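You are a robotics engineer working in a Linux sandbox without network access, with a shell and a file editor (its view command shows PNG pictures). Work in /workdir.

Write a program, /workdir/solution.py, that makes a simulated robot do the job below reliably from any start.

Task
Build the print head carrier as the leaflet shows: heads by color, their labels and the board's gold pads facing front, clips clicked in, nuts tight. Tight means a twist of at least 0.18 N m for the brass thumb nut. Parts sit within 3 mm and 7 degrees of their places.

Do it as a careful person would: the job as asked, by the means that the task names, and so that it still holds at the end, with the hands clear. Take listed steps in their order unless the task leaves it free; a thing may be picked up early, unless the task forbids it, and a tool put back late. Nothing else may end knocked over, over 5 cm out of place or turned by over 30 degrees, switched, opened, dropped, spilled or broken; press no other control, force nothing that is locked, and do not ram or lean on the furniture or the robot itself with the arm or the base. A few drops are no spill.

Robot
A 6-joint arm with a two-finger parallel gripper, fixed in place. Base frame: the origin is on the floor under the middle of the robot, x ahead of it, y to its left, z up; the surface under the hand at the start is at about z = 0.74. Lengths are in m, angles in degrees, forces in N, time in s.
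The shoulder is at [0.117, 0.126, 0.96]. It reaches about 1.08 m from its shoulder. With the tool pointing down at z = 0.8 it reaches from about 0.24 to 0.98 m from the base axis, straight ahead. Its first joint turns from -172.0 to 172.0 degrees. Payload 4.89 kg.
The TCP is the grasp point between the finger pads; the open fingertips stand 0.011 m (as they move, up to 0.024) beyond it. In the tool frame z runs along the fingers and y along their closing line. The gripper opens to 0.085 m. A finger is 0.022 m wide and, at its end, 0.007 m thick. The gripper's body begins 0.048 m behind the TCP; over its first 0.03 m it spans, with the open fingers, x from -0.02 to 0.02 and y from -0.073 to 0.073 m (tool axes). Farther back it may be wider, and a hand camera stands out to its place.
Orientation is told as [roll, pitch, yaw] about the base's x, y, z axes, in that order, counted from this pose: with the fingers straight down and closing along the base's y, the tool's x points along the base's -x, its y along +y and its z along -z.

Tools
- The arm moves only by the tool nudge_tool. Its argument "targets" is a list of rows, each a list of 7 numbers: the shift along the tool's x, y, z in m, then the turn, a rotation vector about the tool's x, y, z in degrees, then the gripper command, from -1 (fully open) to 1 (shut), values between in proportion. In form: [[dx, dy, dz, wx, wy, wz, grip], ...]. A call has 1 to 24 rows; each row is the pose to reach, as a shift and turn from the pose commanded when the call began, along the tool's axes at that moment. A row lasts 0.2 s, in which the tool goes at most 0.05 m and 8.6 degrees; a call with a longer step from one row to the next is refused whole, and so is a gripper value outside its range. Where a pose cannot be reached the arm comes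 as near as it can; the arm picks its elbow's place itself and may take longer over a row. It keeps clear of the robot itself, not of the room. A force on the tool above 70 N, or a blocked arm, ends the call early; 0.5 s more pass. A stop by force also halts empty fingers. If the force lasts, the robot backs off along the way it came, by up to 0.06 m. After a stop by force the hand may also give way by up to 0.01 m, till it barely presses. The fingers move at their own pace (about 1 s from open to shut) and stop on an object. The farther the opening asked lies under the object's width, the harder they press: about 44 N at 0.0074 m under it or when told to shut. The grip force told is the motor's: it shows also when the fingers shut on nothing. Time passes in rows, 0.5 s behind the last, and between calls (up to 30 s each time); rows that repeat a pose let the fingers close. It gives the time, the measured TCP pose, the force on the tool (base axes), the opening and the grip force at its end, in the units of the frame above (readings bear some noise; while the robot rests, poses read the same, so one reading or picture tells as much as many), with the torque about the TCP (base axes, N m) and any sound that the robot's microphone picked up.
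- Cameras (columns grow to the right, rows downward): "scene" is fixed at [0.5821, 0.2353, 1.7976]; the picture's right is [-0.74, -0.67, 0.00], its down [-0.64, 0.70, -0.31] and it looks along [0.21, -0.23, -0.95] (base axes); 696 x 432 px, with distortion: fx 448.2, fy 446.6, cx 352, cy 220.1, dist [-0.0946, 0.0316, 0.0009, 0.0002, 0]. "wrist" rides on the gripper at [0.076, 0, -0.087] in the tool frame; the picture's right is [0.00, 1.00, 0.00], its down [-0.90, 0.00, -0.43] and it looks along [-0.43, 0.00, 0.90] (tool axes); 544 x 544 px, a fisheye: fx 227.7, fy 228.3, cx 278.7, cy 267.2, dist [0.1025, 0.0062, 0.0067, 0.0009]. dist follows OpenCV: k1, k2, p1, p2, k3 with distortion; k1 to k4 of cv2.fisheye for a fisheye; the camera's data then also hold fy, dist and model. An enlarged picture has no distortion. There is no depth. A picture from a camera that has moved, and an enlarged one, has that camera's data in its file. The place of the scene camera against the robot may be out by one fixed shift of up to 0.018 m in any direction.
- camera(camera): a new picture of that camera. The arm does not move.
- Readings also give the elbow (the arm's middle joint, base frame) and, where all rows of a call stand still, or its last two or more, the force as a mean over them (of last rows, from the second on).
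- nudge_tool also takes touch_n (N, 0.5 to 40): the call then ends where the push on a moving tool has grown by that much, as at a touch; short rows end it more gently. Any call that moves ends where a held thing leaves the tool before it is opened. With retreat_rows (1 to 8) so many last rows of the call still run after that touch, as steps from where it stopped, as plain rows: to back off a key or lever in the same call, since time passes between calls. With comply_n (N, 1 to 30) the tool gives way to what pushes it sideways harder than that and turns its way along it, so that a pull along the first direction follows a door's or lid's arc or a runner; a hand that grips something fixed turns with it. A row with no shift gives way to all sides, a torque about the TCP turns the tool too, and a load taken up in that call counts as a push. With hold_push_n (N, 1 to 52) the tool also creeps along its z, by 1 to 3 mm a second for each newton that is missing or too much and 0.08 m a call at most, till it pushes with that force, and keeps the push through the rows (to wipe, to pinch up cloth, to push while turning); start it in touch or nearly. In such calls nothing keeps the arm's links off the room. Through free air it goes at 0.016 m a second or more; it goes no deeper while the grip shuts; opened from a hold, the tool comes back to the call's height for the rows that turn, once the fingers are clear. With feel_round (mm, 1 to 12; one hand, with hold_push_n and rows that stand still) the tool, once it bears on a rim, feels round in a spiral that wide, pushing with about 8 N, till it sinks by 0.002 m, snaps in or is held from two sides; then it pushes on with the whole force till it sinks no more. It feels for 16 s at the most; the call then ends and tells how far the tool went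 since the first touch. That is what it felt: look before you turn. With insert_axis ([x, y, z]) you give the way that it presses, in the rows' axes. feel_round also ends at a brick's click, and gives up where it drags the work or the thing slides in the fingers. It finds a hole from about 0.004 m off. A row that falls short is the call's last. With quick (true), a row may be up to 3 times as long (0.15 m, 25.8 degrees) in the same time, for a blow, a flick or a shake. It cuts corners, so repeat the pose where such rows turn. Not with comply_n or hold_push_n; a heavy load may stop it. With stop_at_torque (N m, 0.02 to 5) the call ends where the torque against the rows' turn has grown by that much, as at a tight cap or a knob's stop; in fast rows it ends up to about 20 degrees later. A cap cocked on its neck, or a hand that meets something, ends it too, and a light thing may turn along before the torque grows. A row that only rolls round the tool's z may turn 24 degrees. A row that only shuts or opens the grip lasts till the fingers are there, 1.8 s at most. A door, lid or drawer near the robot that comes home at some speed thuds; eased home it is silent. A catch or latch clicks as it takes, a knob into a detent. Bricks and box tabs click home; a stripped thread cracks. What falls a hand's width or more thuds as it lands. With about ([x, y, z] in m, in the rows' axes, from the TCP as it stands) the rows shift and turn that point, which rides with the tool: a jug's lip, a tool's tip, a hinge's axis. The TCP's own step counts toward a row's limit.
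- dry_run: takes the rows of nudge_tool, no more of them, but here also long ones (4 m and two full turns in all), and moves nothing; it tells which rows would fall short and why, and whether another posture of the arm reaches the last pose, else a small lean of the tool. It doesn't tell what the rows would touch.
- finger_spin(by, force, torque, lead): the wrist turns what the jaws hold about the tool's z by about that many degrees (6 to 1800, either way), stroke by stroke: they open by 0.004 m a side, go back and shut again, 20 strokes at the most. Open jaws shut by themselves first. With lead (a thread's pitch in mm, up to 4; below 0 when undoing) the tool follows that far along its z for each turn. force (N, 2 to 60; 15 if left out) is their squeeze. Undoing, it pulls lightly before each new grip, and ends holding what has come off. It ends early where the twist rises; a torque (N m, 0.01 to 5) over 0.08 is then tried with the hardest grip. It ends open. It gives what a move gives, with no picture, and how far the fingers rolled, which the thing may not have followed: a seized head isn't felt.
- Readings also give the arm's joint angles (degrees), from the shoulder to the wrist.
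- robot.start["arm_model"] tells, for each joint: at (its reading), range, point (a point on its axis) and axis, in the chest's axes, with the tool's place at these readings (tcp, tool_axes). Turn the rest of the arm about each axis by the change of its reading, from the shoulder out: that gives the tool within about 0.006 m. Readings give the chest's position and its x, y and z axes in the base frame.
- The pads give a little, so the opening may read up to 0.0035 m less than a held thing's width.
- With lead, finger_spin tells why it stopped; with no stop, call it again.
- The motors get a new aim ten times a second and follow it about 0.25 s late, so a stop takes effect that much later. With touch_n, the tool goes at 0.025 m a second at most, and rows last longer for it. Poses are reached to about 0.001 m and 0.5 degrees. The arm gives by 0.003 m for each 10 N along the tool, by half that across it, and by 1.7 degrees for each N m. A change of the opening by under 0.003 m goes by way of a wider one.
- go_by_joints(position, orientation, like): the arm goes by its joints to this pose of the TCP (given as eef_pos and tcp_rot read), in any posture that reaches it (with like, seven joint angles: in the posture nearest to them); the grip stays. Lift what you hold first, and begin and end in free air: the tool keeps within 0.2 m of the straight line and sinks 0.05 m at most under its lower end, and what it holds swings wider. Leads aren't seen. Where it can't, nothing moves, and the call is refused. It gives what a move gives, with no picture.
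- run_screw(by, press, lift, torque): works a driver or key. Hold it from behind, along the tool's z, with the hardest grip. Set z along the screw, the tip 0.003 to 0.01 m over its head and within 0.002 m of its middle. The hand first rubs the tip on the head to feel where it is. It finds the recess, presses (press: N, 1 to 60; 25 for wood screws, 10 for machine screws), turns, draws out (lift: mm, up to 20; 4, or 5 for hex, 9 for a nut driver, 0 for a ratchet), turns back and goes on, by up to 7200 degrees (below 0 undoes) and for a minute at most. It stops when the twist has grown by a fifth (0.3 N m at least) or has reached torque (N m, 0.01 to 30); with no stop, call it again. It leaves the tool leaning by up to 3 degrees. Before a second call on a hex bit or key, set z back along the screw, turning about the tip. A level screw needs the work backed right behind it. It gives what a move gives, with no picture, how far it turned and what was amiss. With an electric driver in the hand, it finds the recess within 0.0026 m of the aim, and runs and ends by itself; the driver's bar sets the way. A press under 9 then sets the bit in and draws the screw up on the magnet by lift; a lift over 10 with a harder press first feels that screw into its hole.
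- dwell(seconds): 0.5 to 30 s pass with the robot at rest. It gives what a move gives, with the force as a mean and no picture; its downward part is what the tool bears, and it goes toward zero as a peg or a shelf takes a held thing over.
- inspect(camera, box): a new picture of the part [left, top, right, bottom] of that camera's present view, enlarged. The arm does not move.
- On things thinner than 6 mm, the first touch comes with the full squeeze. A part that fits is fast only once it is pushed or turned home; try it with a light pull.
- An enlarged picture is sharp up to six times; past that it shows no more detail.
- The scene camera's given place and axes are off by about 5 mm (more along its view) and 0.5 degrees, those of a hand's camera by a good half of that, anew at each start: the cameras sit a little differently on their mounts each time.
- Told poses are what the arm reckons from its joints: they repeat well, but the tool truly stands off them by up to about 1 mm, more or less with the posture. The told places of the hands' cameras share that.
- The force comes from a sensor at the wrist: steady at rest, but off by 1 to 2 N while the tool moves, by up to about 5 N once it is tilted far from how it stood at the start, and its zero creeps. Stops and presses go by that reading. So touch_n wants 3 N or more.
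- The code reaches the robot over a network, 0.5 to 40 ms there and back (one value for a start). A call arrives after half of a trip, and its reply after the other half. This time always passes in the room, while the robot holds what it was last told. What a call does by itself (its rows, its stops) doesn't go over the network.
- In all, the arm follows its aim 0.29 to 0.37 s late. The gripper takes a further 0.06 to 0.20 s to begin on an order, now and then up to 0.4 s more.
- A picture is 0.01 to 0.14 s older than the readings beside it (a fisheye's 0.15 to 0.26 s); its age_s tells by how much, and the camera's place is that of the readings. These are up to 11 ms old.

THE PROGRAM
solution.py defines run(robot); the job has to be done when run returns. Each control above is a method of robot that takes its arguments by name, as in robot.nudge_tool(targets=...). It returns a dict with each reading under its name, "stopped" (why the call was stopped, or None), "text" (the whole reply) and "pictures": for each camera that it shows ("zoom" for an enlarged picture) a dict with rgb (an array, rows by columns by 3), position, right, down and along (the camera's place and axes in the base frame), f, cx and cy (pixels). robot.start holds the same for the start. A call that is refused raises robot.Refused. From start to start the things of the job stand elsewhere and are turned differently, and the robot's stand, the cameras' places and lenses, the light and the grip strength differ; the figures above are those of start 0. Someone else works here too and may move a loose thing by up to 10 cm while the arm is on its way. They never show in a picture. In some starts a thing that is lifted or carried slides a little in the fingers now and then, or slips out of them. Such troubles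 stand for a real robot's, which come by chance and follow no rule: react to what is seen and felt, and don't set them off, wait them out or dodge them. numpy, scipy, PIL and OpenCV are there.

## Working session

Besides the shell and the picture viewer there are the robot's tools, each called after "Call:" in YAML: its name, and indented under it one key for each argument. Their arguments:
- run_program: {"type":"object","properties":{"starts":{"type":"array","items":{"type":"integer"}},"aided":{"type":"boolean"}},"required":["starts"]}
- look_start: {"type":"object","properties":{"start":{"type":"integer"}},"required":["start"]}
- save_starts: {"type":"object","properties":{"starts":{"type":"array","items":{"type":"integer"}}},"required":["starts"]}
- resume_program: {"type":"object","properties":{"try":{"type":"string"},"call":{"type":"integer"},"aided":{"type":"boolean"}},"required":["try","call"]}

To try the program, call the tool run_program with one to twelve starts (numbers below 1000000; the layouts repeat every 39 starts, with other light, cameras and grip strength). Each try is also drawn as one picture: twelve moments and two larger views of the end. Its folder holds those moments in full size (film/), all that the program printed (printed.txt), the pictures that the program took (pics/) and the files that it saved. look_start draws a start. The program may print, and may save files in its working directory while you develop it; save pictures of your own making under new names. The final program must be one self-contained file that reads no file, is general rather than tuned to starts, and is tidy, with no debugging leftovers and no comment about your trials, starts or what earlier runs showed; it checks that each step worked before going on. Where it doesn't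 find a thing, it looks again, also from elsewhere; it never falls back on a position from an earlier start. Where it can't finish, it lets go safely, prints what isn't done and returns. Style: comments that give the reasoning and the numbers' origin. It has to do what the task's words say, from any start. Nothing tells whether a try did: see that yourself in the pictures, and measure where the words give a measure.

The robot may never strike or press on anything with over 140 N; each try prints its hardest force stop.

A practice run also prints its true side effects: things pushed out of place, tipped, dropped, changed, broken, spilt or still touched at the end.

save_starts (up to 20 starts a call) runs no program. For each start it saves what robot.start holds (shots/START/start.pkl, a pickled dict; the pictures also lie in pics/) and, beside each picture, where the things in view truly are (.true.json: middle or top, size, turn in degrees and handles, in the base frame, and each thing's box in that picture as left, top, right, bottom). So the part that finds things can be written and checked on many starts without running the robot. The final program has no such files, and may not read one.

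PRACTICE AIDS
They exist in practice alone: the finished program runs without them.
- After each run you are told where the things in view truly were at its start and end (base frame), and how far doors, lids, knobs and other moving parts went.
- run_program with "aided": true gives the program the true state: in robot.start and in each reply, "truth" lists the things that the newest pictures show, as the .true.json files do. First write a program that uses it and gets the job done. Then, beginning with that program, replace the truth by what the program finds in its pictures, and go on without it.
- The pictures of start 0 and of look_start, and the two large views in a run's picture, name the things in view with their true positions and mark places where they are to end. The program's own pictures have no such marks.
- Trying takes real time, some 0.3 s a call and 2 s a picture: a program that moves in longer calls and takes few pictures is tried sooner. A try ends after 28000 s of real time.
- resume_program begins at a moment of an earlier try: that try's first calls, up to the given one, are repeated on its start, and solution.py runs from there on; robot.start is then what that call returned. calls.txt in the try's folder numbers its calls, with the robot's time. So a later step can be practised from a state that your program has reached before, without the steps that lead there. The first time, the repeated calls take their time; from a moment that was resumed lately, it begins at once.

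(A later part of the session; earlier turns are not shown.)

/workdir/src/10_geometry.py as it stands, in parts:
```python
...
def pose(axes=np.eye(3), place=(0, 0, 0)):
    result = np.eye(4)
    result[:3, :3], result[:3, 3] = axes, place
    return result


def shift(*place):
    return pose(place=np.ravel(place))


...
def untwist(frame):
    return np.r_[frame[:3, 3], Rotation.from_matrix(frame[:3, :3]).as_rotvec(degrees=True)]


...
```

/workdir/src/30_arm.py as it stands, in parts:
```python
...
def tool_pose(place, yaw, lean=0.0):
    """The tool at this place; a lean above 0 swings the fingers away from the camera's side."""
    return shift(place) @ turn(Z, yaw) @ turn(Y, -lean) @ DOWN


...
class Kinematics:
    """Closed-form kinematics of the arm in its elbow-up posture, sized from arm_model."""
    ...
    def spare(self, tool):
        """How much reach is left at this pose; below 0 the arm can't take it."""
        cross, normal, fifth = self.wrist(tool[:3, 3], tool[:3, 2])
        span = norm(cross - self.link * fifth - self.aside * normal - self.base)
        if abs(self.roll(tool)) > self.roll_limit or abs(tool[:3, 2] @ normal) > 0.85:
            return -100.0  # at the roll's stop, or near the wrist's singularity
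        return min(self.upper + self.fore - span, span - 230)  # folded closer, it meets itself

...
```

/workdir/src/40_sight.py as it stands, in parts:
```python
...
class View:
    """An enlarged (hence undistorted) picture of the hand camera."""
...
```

```bash
cd /workdir; cat dev/cfit2.py; python3 -c "
import pickle;print(pickle.load(open('dev/cfit3.pkl','rb')))"; cat dev/pfit.py; cat dev/lib0.py; cat dev/e4.py
```

```text
import sys; sys.path.insert(0,'dev')
import cfit; from cfit import *
p,x,V=pickle.load(open('dev/cfit.pkl','rb'))
P1=dict(px=114.7,py=83.7,pz=7.2,dx=100,dy0=-64,dy1=6.1,dz=24.8,d2x=66,d2y=42,d3x=22,d3y=76,wz=33,e=0.4,t=3,c=1.6,cz=1.8,
 bx=28,by=24,kx=54,ky=24,kw=7,kd=10,kz=45,ax=0,ay=64.5,cx=87.8,cy=-12,sx=-86,sy=-52,ex=-86,ey=-8,
 hp=24,hy=-34,he=0.4,ht=3,hz=57.5,ox=58,oy=-34,ow=5,od=7,oz=89.2,qx=12,qw=9,qz0=35,qz1=51,qy=-59.6,lx=40,ly0=-81,ly1=-69,gx=51.5,gy0=-12.3,gy1=-2,gz=57,rz=33,ry=-10)
def model(p):
    g=type('o',(),p); B=[];S=[];K=[]
    def add(k,s): S.extend(s);K.extend([k]*len(s))
    def box(k,x0,x1,y0,y1,z0,z1,vert=False):
        B.append((x0,x1,y0,y1,z0,z1)); add(k,rect(x0,x1,y0,y1,z1))
        if vert: add(k,[((x,y,z0),(x,y,z1)) for x in(x0,x1) for y in(y0,y1)])
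    box(0,-g.px,g.px,-g.py,g.py,0,g.pz); add(0,rect(-g.px,g.px,-g.py,g.py,0))
    box(0,-g.dx,g.dx,g.dy0,g.dy1,g.dz-4,g.dz)
    box(0,-g.d2x,g.d2x,g.dy1,g.d2y,g.dz-4,g.dz)
    box(0,-g.d3x,g.d3x,g.d2y,g.d3y,g.dz-4,g.dz)
    for x,y,w,d in [(g.bx,g.by,9,10),(-g.bx,g.by,9,10),(0,g.by,7,10),(g.ax,g.ay,16,6),(g.cx,g.cy,7,15),(g.sx,g.sy,7,7),(g.ex,g.ey,8,11)]:
        w=w+g.e;d=d+g.e
        for a,z,k in((g.t,g.wz,1),(g.c,g.wz,2),(0,g.wz-g.cz,2),(0,g.dz,1)): add(k,rect(x-w-a,x+w+a,y-d-a,y+d+a,z))
        for a,z in((0,g.wz-g.cz),(g.c,g.wz)):
            for s in(1,-1):
                B.append((*sorted((x+s*(w+a),x+s*(w+g.t))),y-d-g.t,y+d+g.t,g.dz,z))
                B.append((x-w-g.t,x+w+g.t,*sorted((y+s*(d+a),y+s*(d+g.t))),g.dz,z))
    for s in(1,-1):
        box(1,s*g.kx-g.kw,s*g.kx+g.kw,g.ky-g.kd,g.ky+g.kd,g.dz,g.kz,True)
        box(0,s*g.ox-g.ow,s*g.ox+g.ow,g.oy-g.od,g.oy+g.od,g.dz,g.oz,True)
        box(1,*sorted((s*g.gx,s*(g.gx-3))),g.gy0,g.gy1,g.dz,g.gz)
    y0,y1=g.hy-22-g.he,g.hy+22+g.he;X=1.5*g.hp+10+g.he+g.ht
    B.append((-X-2,X+2,y0-g.ht,y0,g.dz,g.hz-1)); add(1,[((-X,y0-g.ht,g.hz),(X,y0-g.ht,g.hz)),((-X,y0,g.hz-g.cz),(X,y0,g.hz-g.cz)),((-X,y0-g.ht,g.dz),(X,y0-g.ht,g.dz))])
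    B.append((-X,X,y1,g.ry,g.dz,g.rz-1))
    for k in(-2,-1,0,1,2): B.append((k*g.hp-g.hp/2+10+g.he,k*g.hp+g.hp/2-10-g.he,y0,y1,g.dz,g.hz-g.cz))
    for k in(-1.5,-.5,.5,1.5):
        add(1,rect(k*g.hp-10-g.he,k*g.hp+10+g.he,y0,y1,g.dz))
        add(1,[((k*g.hp+s*(10+g.he),y0,g.hz-g.cz),(k*g.hp+s*(10+g.he),y1,g.hz-g.cz)) for s in(1,-1)])
    for k in(-3,-1,1,3):
        x=k*g.qx;y=g.qy
        add(0,[((a,y,b),(c,y,d)) for (a,b,_),(c,d,_) in rect(x-g.qw,x+g.qw,g.qz0,g.qz1,0)])
    add(0,rect(-g.lx,g.lx,g.ly0,g.ly1,g.pz+0.1))
    return np.array(B,float),np.array(S,float),np.array(K)
cfit.model=model;cfit.keys=list(P1)
if __name__=='__main__':
    p,x,V=run(P1,x,V,[(1.5,0),(1,0),(1,1),(0.7,1),(0.7,1),(0.6,2),(0.5,2),(0.5,2),(0.4,2)])
    print({k:round(float(v),2) for k,v in p.items()});print(V.T)
    pickle.dump((p,x,V),open('dev/cfit2.pkl','wb'))
    cv2.imwrite('dev/m.png',np.vstack([np.hstack([draw(i,p,x,V) for i in r]) for r in([0,3],[2,9])]))
({'px': np.float64(114.33218079221845), 'py': np.float64(83.40126560128598), 'pz': np.float64(6.896824997775492), 'dx': np.float64(99.92133758284741), 'dy0': np.float64(-64.09468391856332), 'dy1': np.float64(6.109451141688472), 'dz': np.float64(24.83312294646097), 'd2x': np.float64(65.96912300002661), 'd2y': np.float64(41.67007009057101), 'd3x': np.float64(21.79612427891982), 'd3y': np.float64(75.59005574191207), 'wz': np.float64(33.42608583664028), 'e': np.float64(0.3469098202468917), 't': np.float64(3.0184569919612496), 'c': np.float64(1.3984665111730321), 'cz': np.float64(1.4387016665884609), 'bx': np.float64(28.01479233296178), 'by': np.float64(23.771351371995497), 'kx': np.float64(53.911402210866605), 'ky': np.float64(23.730860036258132), 'kw': np.float64(6.821714036999192), 'kd': np.float64(9.850645129620093), 'kz': np.float64(44.79579120525805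), 'ax': np.float64(0.14205908459601183), 'ay': np.float64(63.56205849304602), 'cx': np.float64(86.03230089460615), 'cy': np.float64(-14.181140714882424), 'sx': np.float64(-85.7864312599117), 'sy': np.float64(-52.09079286805454), 'ex': np.float64(-85.80431263855027), 'ey': np.float64(-8.211114717194246), 'hp': np.float64(24.009923655062266), 'hy': np.float64(-34.211069679194466), 'he': np.float64(0.3415905291886913), 'ht': np.float64(3.0087608279601095), 'hz': np.float64(58.69978152112342), 'ox': np.float64(57.96457206945858), 'oy': np.float64(-34.27139361764573), 'ow': np.float64(4.745669770352239), 'od': np.float64(6.796644517852153), 'oz': np.float64(88.87197866665744), 'qx': np.float64(11.985883272620963), 'qw': np.float64(9.016311355984971), 'qz0': np.float64(36.731797325754265), 'qz1': np.float64(53.14662362032156), 'qy': np.float64(-59.86990730410959), 'lx': np.float64(39.95385340242234), 'ly0': np.float64(-81.2268749440057), 'ly1': np.float64(-69.15565437489056), 'gx': np.float64(51.5087251062542), 'gy0': np.float64(-12.503976589468284), 'gy1': np.float64(-2.2922592129784447), 'gz': np.float64(56.77581238840162), 'rz': np.float64(33.0), 'ry': np.float64(-10.0)}, array([ 8.09124160e+02,  1.15232881e+02, -9.00188337e+01, -6.00303295e-01,
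       -1.87468888e+00,  2.11244287e+00,  1.37766271e-02,  6.50809380e-02,
       -1.28122537e-01]), array([[ 0.20189782, -0.89160909,  0.04398988],
       [ 0.18390705, -0.82169378, -0.12004336],
       [ 0.06877876, -0.71568269,  0.2213514 ],
       [ 0.05528332,  0.04565747,  0.56367923],
       [ 0.00589149,  0.46295492, -1.03426853],
       [ 0.03851554,  0.23223624, -0.03542253],
       [ 0.26639698,  0.06278327,  0.14606686],
       [-0.74928169,  0.74258167,  0.2914334 ],
       [ 0.1210832 , -0.22832211, -0.32517344],
       [ 0.32213842,  0.18098917, -0.20491072],
       [-0.09106674,  0.01707759,  0.3409742 ],
       [-0.48923035,  0.22215539,  0.51125593],
       [ 0.17344859, -0.06359723,  0.15952786],
       [-0.52286851,  0.17094274,  0.1944963 ],
       [-0.13591071, -0.07295913,  0.53853698],
       [ 0.1266724 , -0.04564196,  0.05716007],
       [ 0.25654997,  0.31305741, -0.01483994],
       [-0.00238923, -0.03145397, -0.03253509],
       [ 0.18899252,  0.09930895,  0.10871017],
       [-0.01602193, -0.38581683,  0.0455231 ],
       [ 0.20533293,  0.08250915,  0.25386698],
       [ 0.10178197,  0.31828953,  0.16501581],
       [-0.23110428,  0.1788883 ,  0.07870503],
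       [-0.11015592, -0.00983439, -0.52961237],
       [ 0.0209474 , -0.0948908 , -0.21307608],
       [ 0.01041102,  0.23207836,  0.08455206]]))
# measure the parts' sizes from run 005
for f in ('10_geometry','30_arm','40_sight'): exec(open(f'src/{f}.py').read())
import pickle
np.set_printoptions(precision=2,suppress=True,linewidth=200)
L=pickle.load(open('runs/005_start5/log.pkl','rb'))
import json
TR={}
for t in json.load(open('shots/5/pics/000_scene.true.json'))['things']: TR.setdefault(t['name'],t)
def S(): return Shape(3)
def b(x,y,z0,z1): return (-x/2,x/2,-y/2,y/2,z0,z1)
M={
'rod bearing':(dict(r=0.7,bz=12,br=4),lambda r,bz,br:S().box(*b(18,20,0,20),radius=r).circle(np.array([9,0,bz]),X,br).circle(np.array([-9,0,bz]),-X,br)),
'oil felt':(dict(r=0.9,bz=12,br=4),lambda r,bz,br:S().box(*b(14,20,0,20),radius=r).circle(np.array([7,0,bz]),X,br).circle(np.array([-7,0,bz]),-X,br)),
'bearing cover':(dict(r=0.4,t=6,hx=56,hy=16,hr=3.5,px=54,r2=1,h=18),lambda r,t,hx,hy,hr,px,r2,h:S().box(*b(132,28,0,t),radius=r).box(*b(hx,hy,t,h),radius=r2,foot=False).circle(np.array([px,0,t]),Z,hr).circle(np.array([-px,0,t]),Z,hr)),
'contact board':(dict(t=2,bx=70,by=36,bz=6,jx=70,jy=9,jz=20),lambda t,bx,by,bz,jx,jy,jz:S().box(*b(96,t,6,52),radius=0.3).box(*b(bx,by,0,bz)).box(-jx/2,jx/2,1.3,jy,bz,jz,foot=False).box(-jx/2,jx/2,-jy,-1.3,bz,jz,foot=False)),
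'brass thumb nut':(dict(R=12.6,hr=3.2),lambda R,hr:S().block(-9,9,-9,9,0,16).circle(16*Z,Z,R,True).circle(0*Z,-Z,R,True).circle(16*Z,Z,hr)),
'encoder fork':(dict(r=0.7,h=17,y=3.5,t=27),lambda r,h,y,t:S().box(*b(16,22,0,h),radius=r).box(-8,8,y,11,h,t,radius=r,foot=False).box(-8,8,-11,-y,h,t,radius=r,foot=False)),
'line sensor':(dict(r=0.7,h=24,lr=4.5),lambda r,h,lr:S().box(*b(14,14,0,h),radius=r).circle(h*Z,Z,lr)),
'cable clamp':(dict(r=0.7,h=18,y=11,t=24),lambda r,h,y,t:S().box(*b(14,30,0,h),radius=r).box(-7,7,y,15,h,t,radius=r,foot=False).box(-7,7,-15,-y,h,t,radius=r,foot=False)),
'belt anchor':(dict(r=0.7,h=20.5),lambda r,h:S().box(*b(32,12,0,h),radius=r)),
'cyan print head':(dict(r=0.7,x=20,y=44,h=64),lambda r,x,y,h:S().box(*b(x,y,0,h),radius=r)),
'black print head':(dict(r=0.7,x=20,y=44,h=64),lambda r,x,y,h:S().box(*b(x,y,0,h),radius=r)),
'latch bar':(dict(r=0.5,h=14.5,px=58,hr=3.3),lambda r,h,px,hr:S().box(*b(132,18,0,h),radius=r).circle(np.array([px,0,h]),Z,hr).circle(np.array([-px,0,h]),Z,hr)),
}
V={n:[View(l['pic'],pose(l['R'],l['p']*1000),85) for l in L if l['tag']==n] for n in M}
T={n:on_table(*np.array(TR[n]['centre'][:2])*1000,TR[n]['yaw']) for n in M}
fix=np.zeros(6)
def flat(v): return twist([v[0],v[1],0,0,0,v[2]])
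for rnd in range(3):
  F=[]
  for n in ['bearing cover','cyan print head','encoder fork','cable clamp','rod bearing','black print head','line sensor']:
    sh=M[n][1](**M[n][0]).done()
    v,s=fit(sh,V[n],lambda v,k:inv(V[n][k].told@twist(fix+v[3:]))@T[n]@flat(v),[1,1,1,2,2,2,.02,.02,.05],[4,3,2,1,1,.5] if rnd==0 else [1,.5,.5])
    T[n]=T[n]@flat(v);F.append(v[3:])
    if rnd==2: print(n,v,s)
  fix=fix+np.median(F,0);print(fix)
ims=[]
for n,(p,mk) in M.items():
    keys=list(p);pv=np.array([p[k] for k in keys],float);D=np.zeros((4,3));y=np.r_[np.zeros(3),pv,D.ravel()]
    def frames(y): return [shift(y[-12:].reshape(4,3)[k])@inv(V[n][k].told@twist(fix))@T[n]@flat(y) for k in range(4)]
    for reach in (2,2,1.5,1,1,0.6,0.5):
        sh=mk(*y[3:-12]).done();rows=len(sh.rows);obs=[]
        def pts(y,k,idx):
            s=mk(*y[3:-12]).done()
            if len(s.rows)!=rows: return None
            fr=frames(y)[k];s.solid=Solid.of([]);s.rows=s.rows[idx];e,o=s.seen_from(inv(fr)[:3,3])
            return V[n][k].pixels(moved(fr,e)),o
        J=[];R=[];W=[]
        for k in range(4):
            fr=frames(y)[k];eye=inv(fr)[:3,3];m=sh.rows[:,:6].reshape(-1,2,3).mean(1);sg=unit(eye-m)
            idx=np.where((np.maximum((sg*sh.rows[:,6:9]).sum(1),(sg*sh.rows[:,9:12]).sum(1))>0.1)&~sh.solid.hides(eye,m))[0]
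            px,o=pts(y,k,idx);sc=V[n][k].focal/norm(eye);q,nn,w=V[n][k].edges(px,reach*sc);w=w*V[n][k].inside(px).all(1)*np.where(o,1,0.3)
            r=((px.mean(1)-q)*nn).sum(1)/sc;j=[]
            for e in np.eye(len(y)):
                a=pts(y+1e-3*e,k,idx);sgn=1
                if a is None: a=pts(y-1e-3*e,k,idx);sgn=-1
                j.append(sgn*(((a[0].mean(1)-q)*nn).sum(1)/sc-r)/1e-3)
            J.append(np.array(j).T);R.append(r);W.append(w)
        J,R,W=map(np.concatenate,(J,R,W));J=np.clip(J,-5,5);d=np.zeros(len(y));pr=np.r_[np.ones(3)*.01,np.ones(len(pv))*.1,np.ones(12)*8]
        y0=np.r_[y[:-12]*0,y[-12:]]
        for it in range(6):
            w=W/0.0625/(1+((R+J@d)/(0.35*reach))**2);d=-np.linalg.solve((J.T*w)@J+np.diag(pr),(J.T*w)@R+pr*y0)
        y=y+d
    print(n,y[:3],{k:round(float(a),2) for k,a in zip(keys,y[3:-12])},y[-12:].std())
    sh=mk(*y[3:-12]).done();k=1;fr=frames(y)[k];e,o=sh.seen_from(inv(fr)[:3,3]);im=(255*(V[n][k].rgb/255.)**0.6).astype(np.uint8)
    for u in V[n][k].pixels(moved(fr,e.mean(1))): cv2.circle(im,tuple(int(a) for a in np.round(u*8)),9,(0,255,0),-1,cv2.LINE_AA,3)
    ims.append(im[...,::-1][120:400,120:400] if max(sh.size)<40 else cv2.resize(im[...,::-1],(420,420),interpolation=cv2.INTER_AREA))
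ims=[cv2.resize(i,(420,420)) for i in ims]
cv2.imwrite('dev/m.png',np.vstack([np.hstack(ims[k:k+4]) for k in(0,4,8)]))
import numpy as np, cv2, pickle, os
from scipy.spatial.transform import Rotation as Rot
np.set_printoptions(precision=4,suppress=True,linewidth=200)
R0=np.diag([-1.,1.,-1.])
def rz(a): return Rot.from_euler('z',a,degrees=True).as_matrix()
def ry(a): return Rot.from_euler('y',a,degrees=True).as_matrix()
def rx(a): return Rot.from_euler('x',a,degrees=True).as_matrix()
def tool(yaw,lean=0): return rz(yaw)@ry(lean)@R0
def rd(r): return np.array(r['eef_pos']), Rot.from_euler('xyz',r['tcp_rot'],degrees=True).as_matrix()@R0
def yaw_of(R): return np.degrees(np.arctan2(-R[0,1],R[1,1]))
class Arm:
    def __init__(s,robot):
        s.robot=robot; s.r=robot.start; s.p,s.R=rd(s.r); s.g=-1; s.log=[]; s.yaw=yaw_of(s.R)
        s.lean=0
    def rows(s,poses,**kw):
        rows=[list(s.R.T@(p-s.p))+list(Rot.from_matrix(s.R.T@R).as_rotvec(degrees=True))+[g] for p,R,g in poses]
        s.r=s.robot.nudge_tool(targets=[[float(x) for x in r] for r in rows],**kw)
        if s.r['stopped']:
            s.p,s.R=rd(s.r); print('STOP',s.r['text'])
        else: s.p,s.R=poses[-1][0].copy(),poses[-1][1].copy()
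        s.g=poses[-1][2]
        return s.r
    def go(s,p,yaw=None,lean=None,g=None,step=0.045,hold=0,**kw):
        p=np.array(p,float); yaw=s.yaw if yaw is None else yaw; lean=s.lean if lean is None else lean; g=s.g if g is None else g
        n=int(max(1,np.ceil(max(np.linalg.norm(p-s.p)/step,np.hypot(yaw-s.yaw,lean-s.lean)/8))))
        p0,y0,l0=s.p.copy(),s.yaw,s.lean
        P=[(p0+(p-p0)*k/n,tool(y0+(yaw-y0)*k/n,l0+(lean-l0)*k/n),g) for k in range(1,n+1)]
        P+=[P[-1]]*hold
        for i in range(0,len(P),18):
            s.rows(P[i:i+18],**kw)
            if s.r['stopped']: break
        s.yaw,s.lean=yaw,lean
        return s.r
    def err(s):
        p,R=rd(s.r); return (p-s.p)*1000, Rot.from_matrix(R@s.R.T).as_rotvec(degrees=True)
    def box(s,P,half):
        w=s.robot.start['pictures']['wrist']
        c=s.R.T@(np.array(P)-s.p)-np.array([0.0765,0,-0.0862])
        v=np.array([c[1],-0.9027*c[0]-0.4303*c[2],-0.4303*c[0]+0.9027*c[2]])
        th=np.arctan2(np.hypot(v[0],v[1]),v[2]); k=w['dist']
        d=th*(1+k[0]*th**2+k[1]*th**4+k[2]*th**6+k[3]*th**8)/max(np.hypot(v[0],v[1]),1e-9)
        u,vv=w['cx']+w['f']*d*v[0],w['cy']+w['fy']*d*v[1]
        return [int(u-half),int(vv-half),int(u+half),int(vv+half)]
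    def shot(s,P,half,tag=''):
        r=s.robot.inspect(camera='wrist',box=s.box(P,half))
        z=r['pictures']['zoom']
        s.log.append(dict(tag=tag,pic=z,p=s.p.copy(),R=s.R.copy(),read=rd(s.r),opening=s.r['opening'],truth=r.get('truth')))
        return z
    def save(s,name='log.pkl'):
        pickle.dump(s.log,open(name,'wb'))
def truth(r,name): return [t for t in r['truth'] if t['name']==name]
def run(robot):
    A=Arm(robot)
    sc=robot.start['pictures']['scene']
    p=np.array([0.6,0.2,1.2]); d=sc['position']-p; d/=np.linalg.norm(d)
    lean=-np.degrees(np.arctan2(d[2],-d[0]))
    A.go(p,0,lean,hold=2);print(lean,A.err(),d)
    def pic(tag):
        pp,RR=rd(A.r)
        v=np.array([sc['right'],sc['down'],sc['along']])@(pp-RR[:,2]*0.05-sc['position'])
        u=sc['f']*v[:2]/v[2]+[sc['cx'],sc['cy']]
        z=robot.inspect(camera='scene',box=[int(u[0]-140),int(u[1]-90),int(u[0]+140),int(u[1]+90)])['pictures']['zoom']
        A.log.append(dict(tag=tag,pic=z,p=pp,R=RR,opening=A.r['opening']))
    for k in range(4): A.rows([(A.p,A.R@rz(22.5),-1)])
    A.rows([(A.p,A.R,-1)]*3); pic('gripside')
    for k in range(4): A.rows([(A.p,A.R@rz(20.5),-1)])
    for g in (-1,-0.3,0.2,0.5,1):
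        A.rows([(A.p,A.R,g)]*3); print(A.r['opening'],A.err()); pic('grip')
    A.rows([(A.p,A.R@rz(-20.5*k),1) for k in range(1,9)])
    A.go([0.5,0.2,1.0],0,0,hold=2);print(A.err())
    # repeatability and small steps
    for k in range(8):
        A.go(A.p+[0.0003,0,0]); print('step',A.err())
    for k in range(3):
        A.go(A.p); print('rest',A.err())
    r=robot.dry_run(targets=[[-0.5,0,0.2,0,0,0,1]]); print(r['text'])
    A.save()
```

View /workdir/start0/pics/000_scene.png

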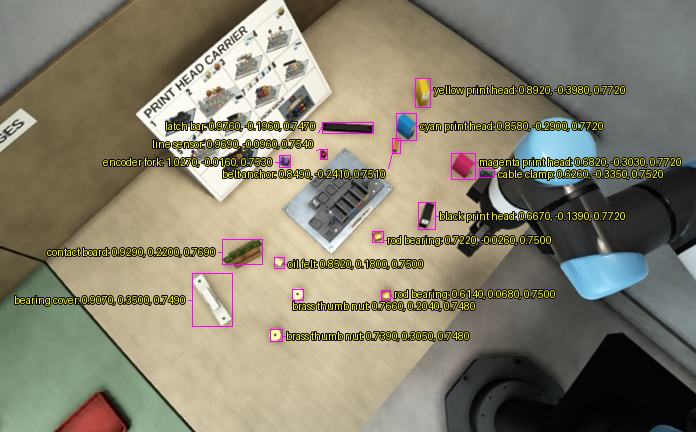

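View /workdir/start0/pics/000_wrist.png

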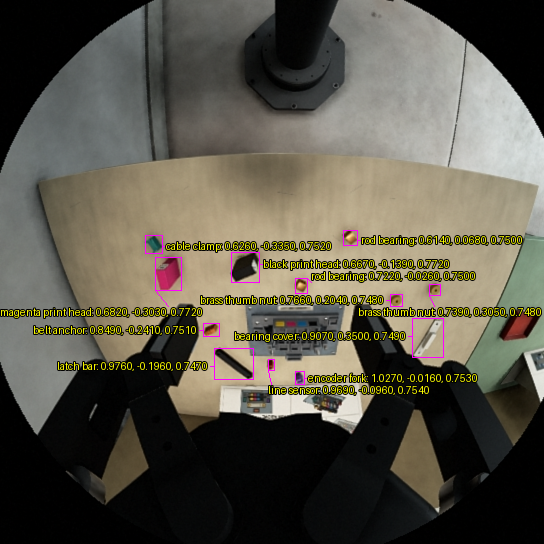

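```bash
cd /workdir; python3 - <<'E'
import pickle,cv2,numpy as np
for r in ('004_start1','006_start1','005_start5','003_start1'):
    try:
        L=pickle.load(open(f'runs/{r}/log.pkl','rb'))
        print(r,len(L),[ (l['tag'],np.round(l['p']*1000).astype(int).tolist(),round(l['pic']['f'])) for l in L][:30])
    except Exception as e: print(r,e)
E
ls runs/*/pics | head -100; cat shots/0/pics/000_scene.true.json | head -c 1500
```

```text
004_start1 9 [('carrier', [835, 105, 900], 434), ('carrier', [765, 105, 860], 417), ('carrier', [835, 105, 900], 434), ('carrier', [835, 35, 860], 417), ('carrier', [873, 91, 900], 446), ('carrier', [905, 105, 960], 376), ('carrier', [835, 105, 900], 434), ('carrier', [835, 175, 860], 417), ('carrier', [873, 119, 900], 446)]
006_start1 30 [('top', [816, 187, 844], 965), ('top', [821, 115, 844], 965), ('top', [821, 43, 844], 965), ('top', [876, 80, 844], 965), ('top', [876, 150, 844], 965), ('side', [728, 180, 890], 965), ('side', [783, 115, 885], 965), ('side', [727, 50, 890], 965), ('side', [784, 237, 890], 965), ('side', [839, 172, 885], 965), ('side', [784, 107, 890], 965), ('side', [784, 4, 895], 965), ('side', [839, 69, 890], 965), ('side', [784, 134, 895], 965), ('side', [824, 27, 895], 965), ('side', [879, 92, 890], 965), ('side', [824, 157, 895], 965), ('grip', [750, 100, 1250], 1264), ('gripw', [750, 100, 1250], 228), ('grip', [750, 100, 1250], 1264), ('gripw', [750, 100, 1250], 228), ('grip', [750, 100, 1250], 1264), ('gripw', [750, 100, 1250], 228), ('grip', [750, 100, 1250], 1264), ('gripw', [750, 100, 1250], 228), ('grip', [750, 100, 1250], 1264), ('gripw', [750, 100, 1250], 228), ('grip', [750, 100, 1250], 1264), ('gripw', [750, 100, 1250], 228), ('gripside', [750, 100, 1250], 781)]
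005_start5 48 [('rod bearing', [585, 259, 835], 1282), ('rod bearing', [508, 270, 835], 1282), ('rod bearing', [519, 347, 835], 1282), ('rod bearing', [596, 336, 835], 1282), ('oil felt', [508, 117, 835], 1282), ('oil felt', [432, 105, 835], 1282), ('oil felt', [444, 29, 835], 1282), ('oil felt', [520, 41, 835], 1282), ('bearing cover', [561, -76, 835], 607), ('bearing cover', [488, -51, 835], 607), ('bearing cover', [513, 22, 835], 607), ('bearing cover', [586, -3, 835], 607), ('contact board', [843, 338, 835], 948), ('contact board', [771, 310, 835], 948), ('contact board', [799, 238, 835], 948), ('contact board', [871, 266, 835], 948), ('brass thumb nut', [606, 366, 835], 1282), ('brass thumb nut', [529, 359, 835], 1282), ('brass thumb nut', [522, 436, 835], 1282), ('brass thumb nut', [599, 443, 835], 1282), ('encoder fork', [876, -58, 835], 1279), ('encoder fork', [799, -73, 835], 1279), ('encoder fork', [814, -150, 835], 1279), ('encoder fork', [891, -135, 835], 1279), ('line sensor', [798, 159, 835], 1277), ('line sensor', [729, 122, 835], 1277), ('line sensor', [692, 191, 835], 1277), ('line sensor', [761, 228, 835], 1277), ('cable clamp', [819, -105, 835], 1279), ('cable clamp', [742, -112, 835], 1279)]
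003_start1 [Errno 2] No such file or directory: 'runs/003_start1/log.pkl'
runs/002_start1/pics:
000_scene.json
000_scene.png
000_wrist.json
000_wrist.png

runs/003_start1/pics:
000_scene.json
000_scene.png
000_wrist.json
000_wrist.png
001_zoom.json
001_zoom.png
002_zoom.json
002_zoom.png
003_zoom.json
003_zoom.png
004_zoom.json
004_zoom.png
005_zoom.json
005_zoom.png
006_zoom.json
006_zoom.png
008_wrist.json
008_wrist.png

runs/004_start1/pics:
000_scene.json
000_scene.png
000_wrist.json
000_wrist.png
004_zoom.json
004_zoom.png
008_zoom.json
008_zoom.png
011_zoom.json
011_zoom.png
015_zoom.json
015_zoom.png
018_zoom.json
018_zoom.png
023_zoom.json
023_zoom.png
027_zoom.json
027_zoom.png
030_zoom.json
030_zoom.png
034_zoom.json
034_zoom.png
035_wrist.json
035_wrist.png

runs/005_start5/pics:
000_scene.json
000_scene.png
000_wrist.json
000_wrist.png
006_zoom.json
006_zoom.png
009_zoom.json
009_zoom.png
011_zoom.json
011_zoom.png
014_zoom.json
014_zoom.png
018_zoom.json
018_zoom.png
021_zoom.json
021_zoom.png
023_zoom.json
023_zoom.png
026_zoom.json
026_zoom.png
028_zoom.json
028_zoom.png
031_zoom.json
031_zoom.png
033_zoom.json
033_zoom.png
036_zoom.json
036_zoom.png
041_zoom.json
041_zoom.png
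043_zoom.json
043_zoom.png
046_zoom.json
046_zoom.png
048_zoom.json
048_zoom.png
053_zoom.json
053_zoom.png
056_zoom.json
056_zoom.png
058_zoom.json
058_zoom.png
061_zoom.json
061_zoom.png
066_zoom.json
066_zoom.png
069_zoom.json
{"time_s": 0.0, "things": [{"name": "rod bearing", "centre": [0.614, 0.068, 0.75], "size": [0.018, 0.02, 0.02], "yaw": 133.0, "tilt": 0, "foot_top_z": [0.74, 0.76], "box": [381, 290, 390, 300]}, {"name": "rod bearing", "centre": [0.722, -0.026, 0.75], "size": [0.018, 0.02, 0.02], "yaw": -28.0, "tilt": 0, "foot_top_z": [0.74, 0.76], "box": [372, 231, 383, 242]}, {"name": "oil felt", "centre": [0.852, 0.18, 0.75], "size": [0.014, 0.02, 0.02], "yaw": 103.0, "tilt": 0, "foot_top_z": [0.74, 0.76], "box": [274, 257, 284, 268]}, {"name": "bearing cover", "centre": [0.907, 0.35, 0.749], "size": [0.132, 0.028, 0.018], "yaw": 169.0, "tilt": 0, "foot_top_z": [0.74, 0.758], "box": [192, 273, 232, 326]}, {"name": "contact board", "centre": [0.929, 0.22, 0.769], "size": [0.096, 0.002, 0.046], "yaw": -107.0, "tilt": 0, "foot_top_z": [0.746, 0.792], "box": [222, 239, 262, 264]}, {"name": "brass thumb nut", "centre": [0.739, 0.305, 0.748], "size": [0.026, 0.026, 0.016], "yaw": -83.0, "tilt": 0, "foot_top_z": [0.74, 0.756], "box": [270, 329, 282, 341]}, {"name": "brass thumb nut", "centre": [0.766, 0.204, 0.748], "size": [0.026, 0.026, 0.016], "yaw": -76.0, "tilt": 0, "foot_top_z": [0.74, 0.756], "box": [292, 289, 303, 300]}, {"name": "encoder fork", "centre": [1.027, -0.016, 0.753], "size": [0.016, 0.022, 0.027], "yaw": 119.0, "tilt": 0, "foot_top_z": [0.74, 0.767], "box": [279, 155, 290, 167]}, {"name": "line sensor", "centre": [0.969, -0.096, 0.754], "size": [0.014, 0.014, 0.028], "yaw": -1
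```

```bash
cd /workdir; python3 - <<'E'
import pickle,cv2,numpy as np
L=pickle.load(open('runs/006_start1/log.pkl','rb'))
ims=[L[i]['pic']['rgb'][...,::-1] for i in (1,3,6,9,12,15)]
cv2.imwrite('dev/m.png',np.vstack([np.hstack(ims[:3]),np.hstack(ims[3:])]))
L=pickle.load(open('runs/004_start1/log.pkl','rb'))
ims=[L[i]['pic']['rgb'][...,::-1] for i in (0,1,3,5,7,8)]
cv2.imwrite('dev/m0.png',np.vstack([np.hstack(ims[:3]),np.hstack(ims[3:])]))
L=pickle.load(open('runs/005_start5/log.pkl','rb'))
ims=[cv2.resize(L[i]['pic']['rgb'][...,::-1],(400,400),interpolation=cv2.INTER_AREA) for i in range(1,48,4)]
cv2.imwrite('dev/m1.png',np.vstack([np.hstack(ims[k:k+4]) for k in (0,4,8)]))
E
```

```text
(no output)
```

View /workdir/dev/m0.png

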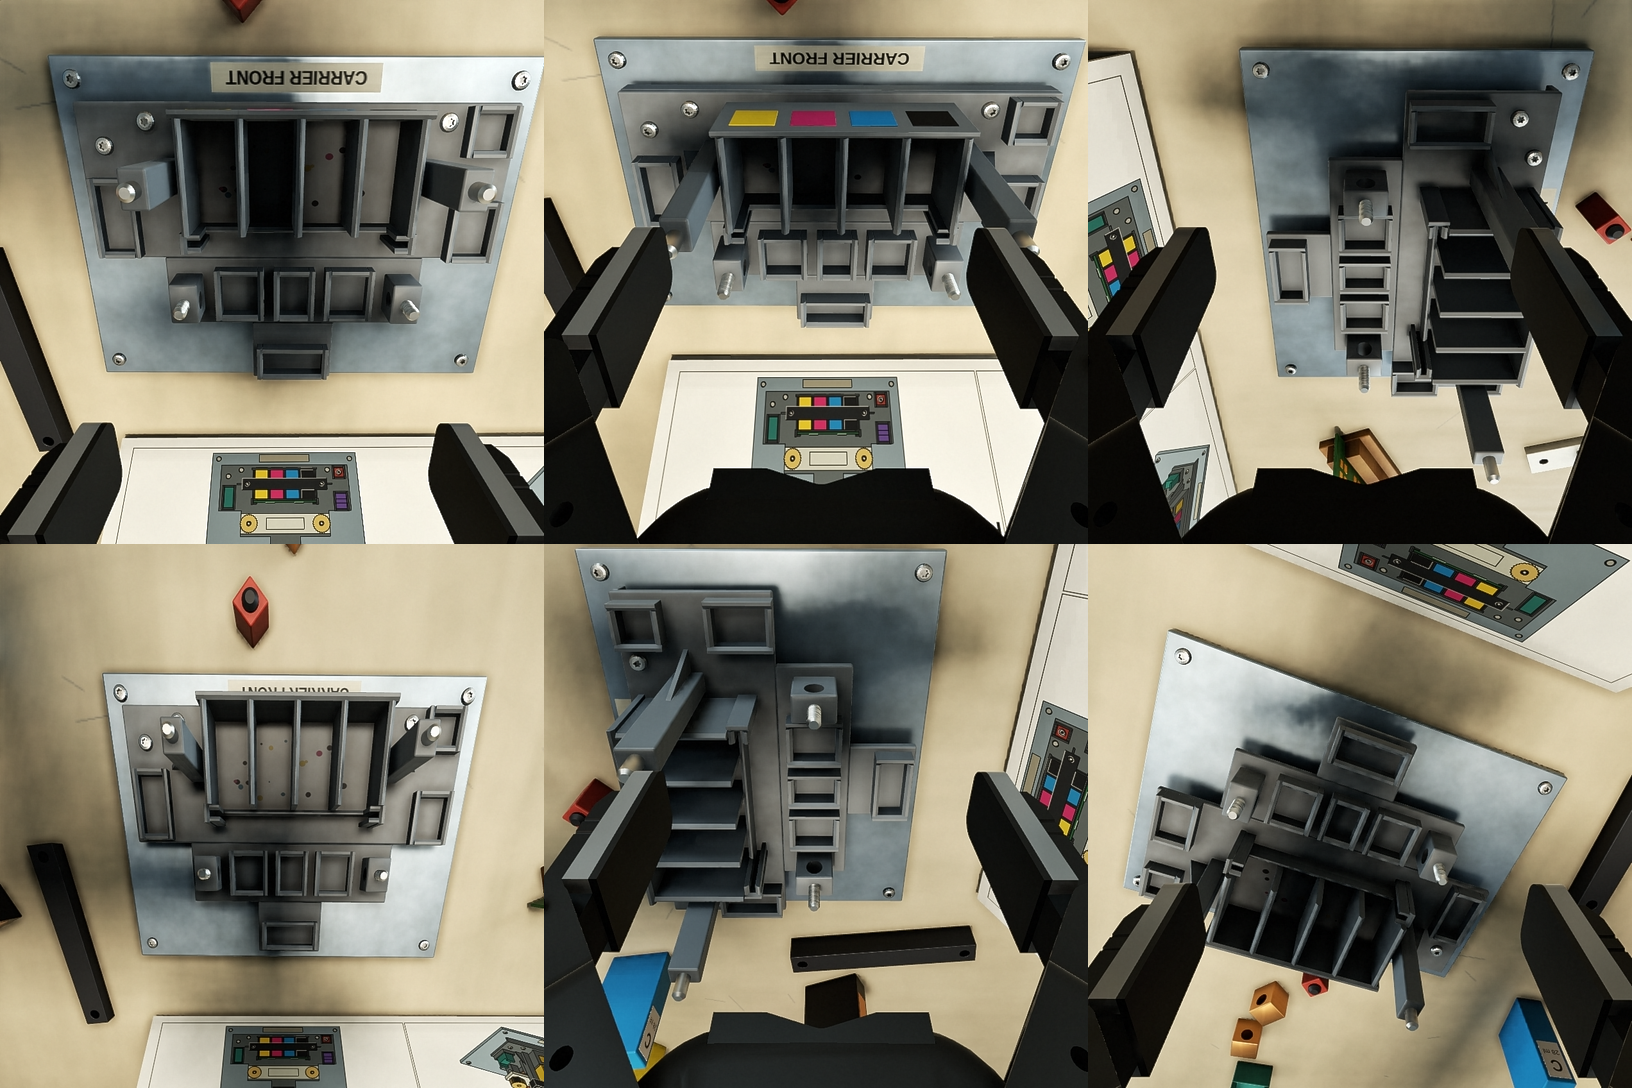

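View /workdir/dev/m1.png

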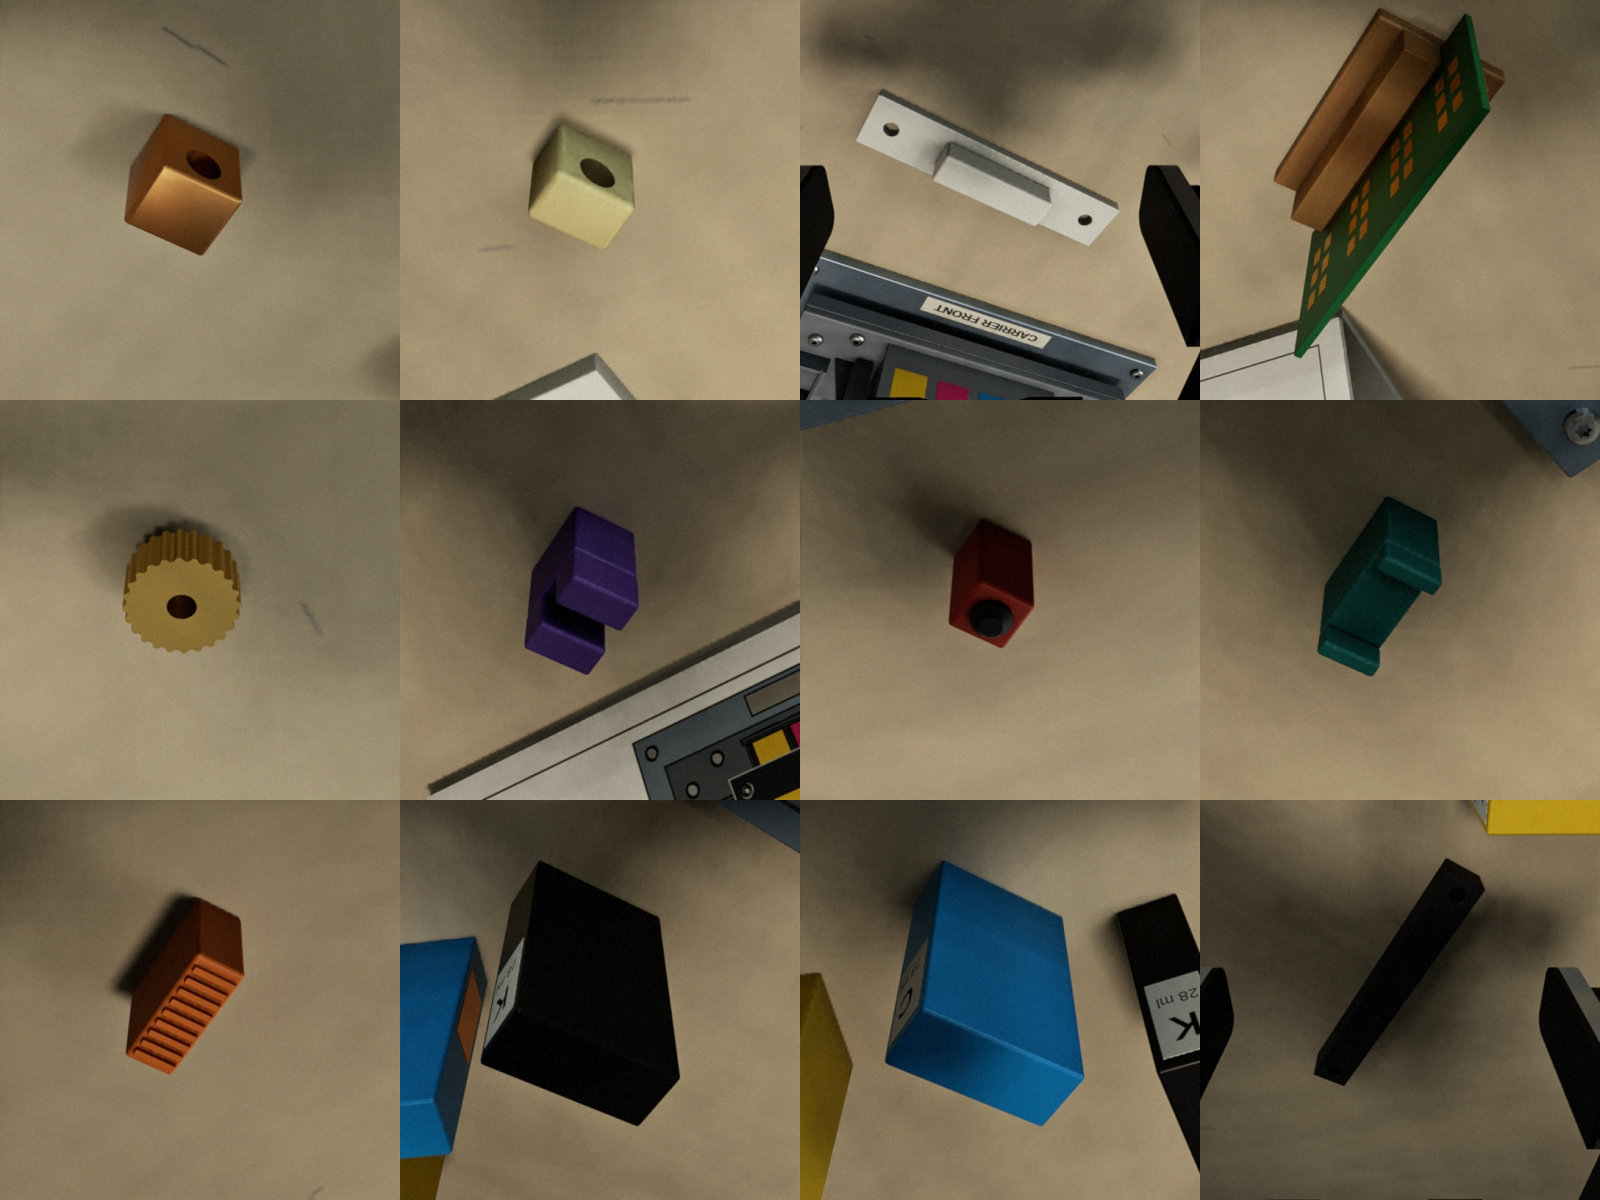

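```bash
cd /workdir; cat > dev/load.py <<'E'
import glob,pickle,json,sys,time
for f in sorted(glob.glob('/workdir/src/*.py')): exec(compile(open(f).read(),f,'exec'))
np.set_printoptions(precision=2,suppress=True,linewidth=200)
E
python3 - <<'E'
exec(open('dev/load.py').read())
L=pickle.load(open('runs/005_start5/log.pkl','rb'))
A=[];B=[]
for l in L:
    v=View(l['pic'],None,85)
    A.append(untwist(inv(pose(l['read'][1],l['read'][0]*1000)@MOUNT)@v.told))
    B.append(untwist(inv(pose(l['R'],l['p']*1000)@MOUNT)@v.told))
print(np.mean(A,0),np.std(A,0));print(np.mean(B,0),np.std(B,0))
ims=[L[i]['pic']['rgb'][...,::-1] for i in range(12,16)]+[L[i]['pic']['rgb'][...,::-1] for i in (36,38)]
ims=[(255*(i/255.)**0.7).astype(np.uint8) for i in ims]
cv2.imwrite('dev/m.png',np.vstack([np.hstack(ims[:3]),np.hstack(ims[3:])]))
# feasibility of flush grasps
for s in range(20):
    st=pickle.load(open(f'shots/{s}/start.pkl','rb'));K=Kinematics(st)
    th={}
    for c in('scene','wrist'):
        for t in json.load(open(f'shots/{s}/pics/000_{c}.true.json'))['things']: th[(t['name'],tuple(t['centre']))]=t
    out=[]
    for t in th.values():
        c=np.array(t['centre'])*1000;sz=np.array(t['size'])*1000;best=None
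        yaws=[0,180]+([90,270] if sz[0]<70 else [])
        if 'nut' in t['name']: yaws=range(0,360,15)
        for lean in (0,10,20,30,40,50,60):
            for y in yaws:
                for sg in(1,-1):
                    T=tool_pose([c[0],c[1],740+max(10,sz[2]-12)],t['yaw']+y,sg*lean)@shift(0,0,-16)
                    if K.spare(T)>8 and best is None: best=lean
        if best!=0: out.append((t['name'].split()[-1] if 'head' not in t['name'] else t['name'][:3],int(np.hypot(*(c-K.base)[:2])),best))
    print(s,len(th),K.base,out)
E
```

```text
[-0.02  0.02  0.06 -0.    0.02 -0.04] [0.36 0.39 0.23 0.06 0.06 0.03]
[-0.17 -0.    0.08 -0.04  0.06 -0.09] [0.47 0.46 0.29 0.13 0.13 0.14]
0 16 [ 60.1  -0.1 960. ] [('fork', 967, 20), ('yel', 922, 10), ('bar', 936, 10)]
1 16 [ 60.1   0.  960. ] [('nut', 975, 20), ('fork', 936, 10)]
2 16 [ 59.9  -0.1 959.9] [('bearing', 959, 20), ('felt', 949, 10)]
3 16 [ 60.    0.1 960.1] [('bearing', 959, 10)]
4 16 [ 60.1   0.  960. ] [('bar', 991, 30)]
5 16 [ 60.3  -0.1 960. ] []
6 16 [ 59.8  -0.1 960.1] [('bearing', 947, 10), ('fork', 924, 10)]
7 16 [ 60.    0.1 960.1] []
8 16 [ 60.   -0.1 960.2] [('board', 991, None), ('nut', 941, 10)]
9 16 [ 59.9  -0.1 959.9] [('bearing', 980, 20), ('bearing', 920, 10), ('felt', 1055, 40), ('clamp', 924, 10), ('anchor', 920, 10)]
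10 16 [ 60.1   0.  960. ] [('nut', 921, 10)]
11 16 [ 59.9   0.  960.2] []
12 16 [ 59.9   0.2 960. ] [('board', 924, 10)]
13 16 [ 60.    0.1 959.9] [('bearing', 967, 20)]
14 16 [ 59.8   0.1 960. ] [('felt', 932, 10), ('cover', 936, 20), ('nut', 939, 10)]
15 16 [ 60.    0.  960.1] [('cover', 964, None), ('board', 1012, None), ('sensor', 931, 10), ('anchor', 992, 20)]
16 16 [ 60.    0.1 960. ] [('bearing', 950, 10), ('board', 979, None), ('nut', 947, 10), ('bar', 956, None)]
17 16 [ 60.1  -0.1 959.9] []
18 16 [ 60.    0.  959.8] [('board', 928, 10), ('fork', 927, 10), ('sensor', 926, 10)]
19 16 [ 60.2   0.  960. ] []
```

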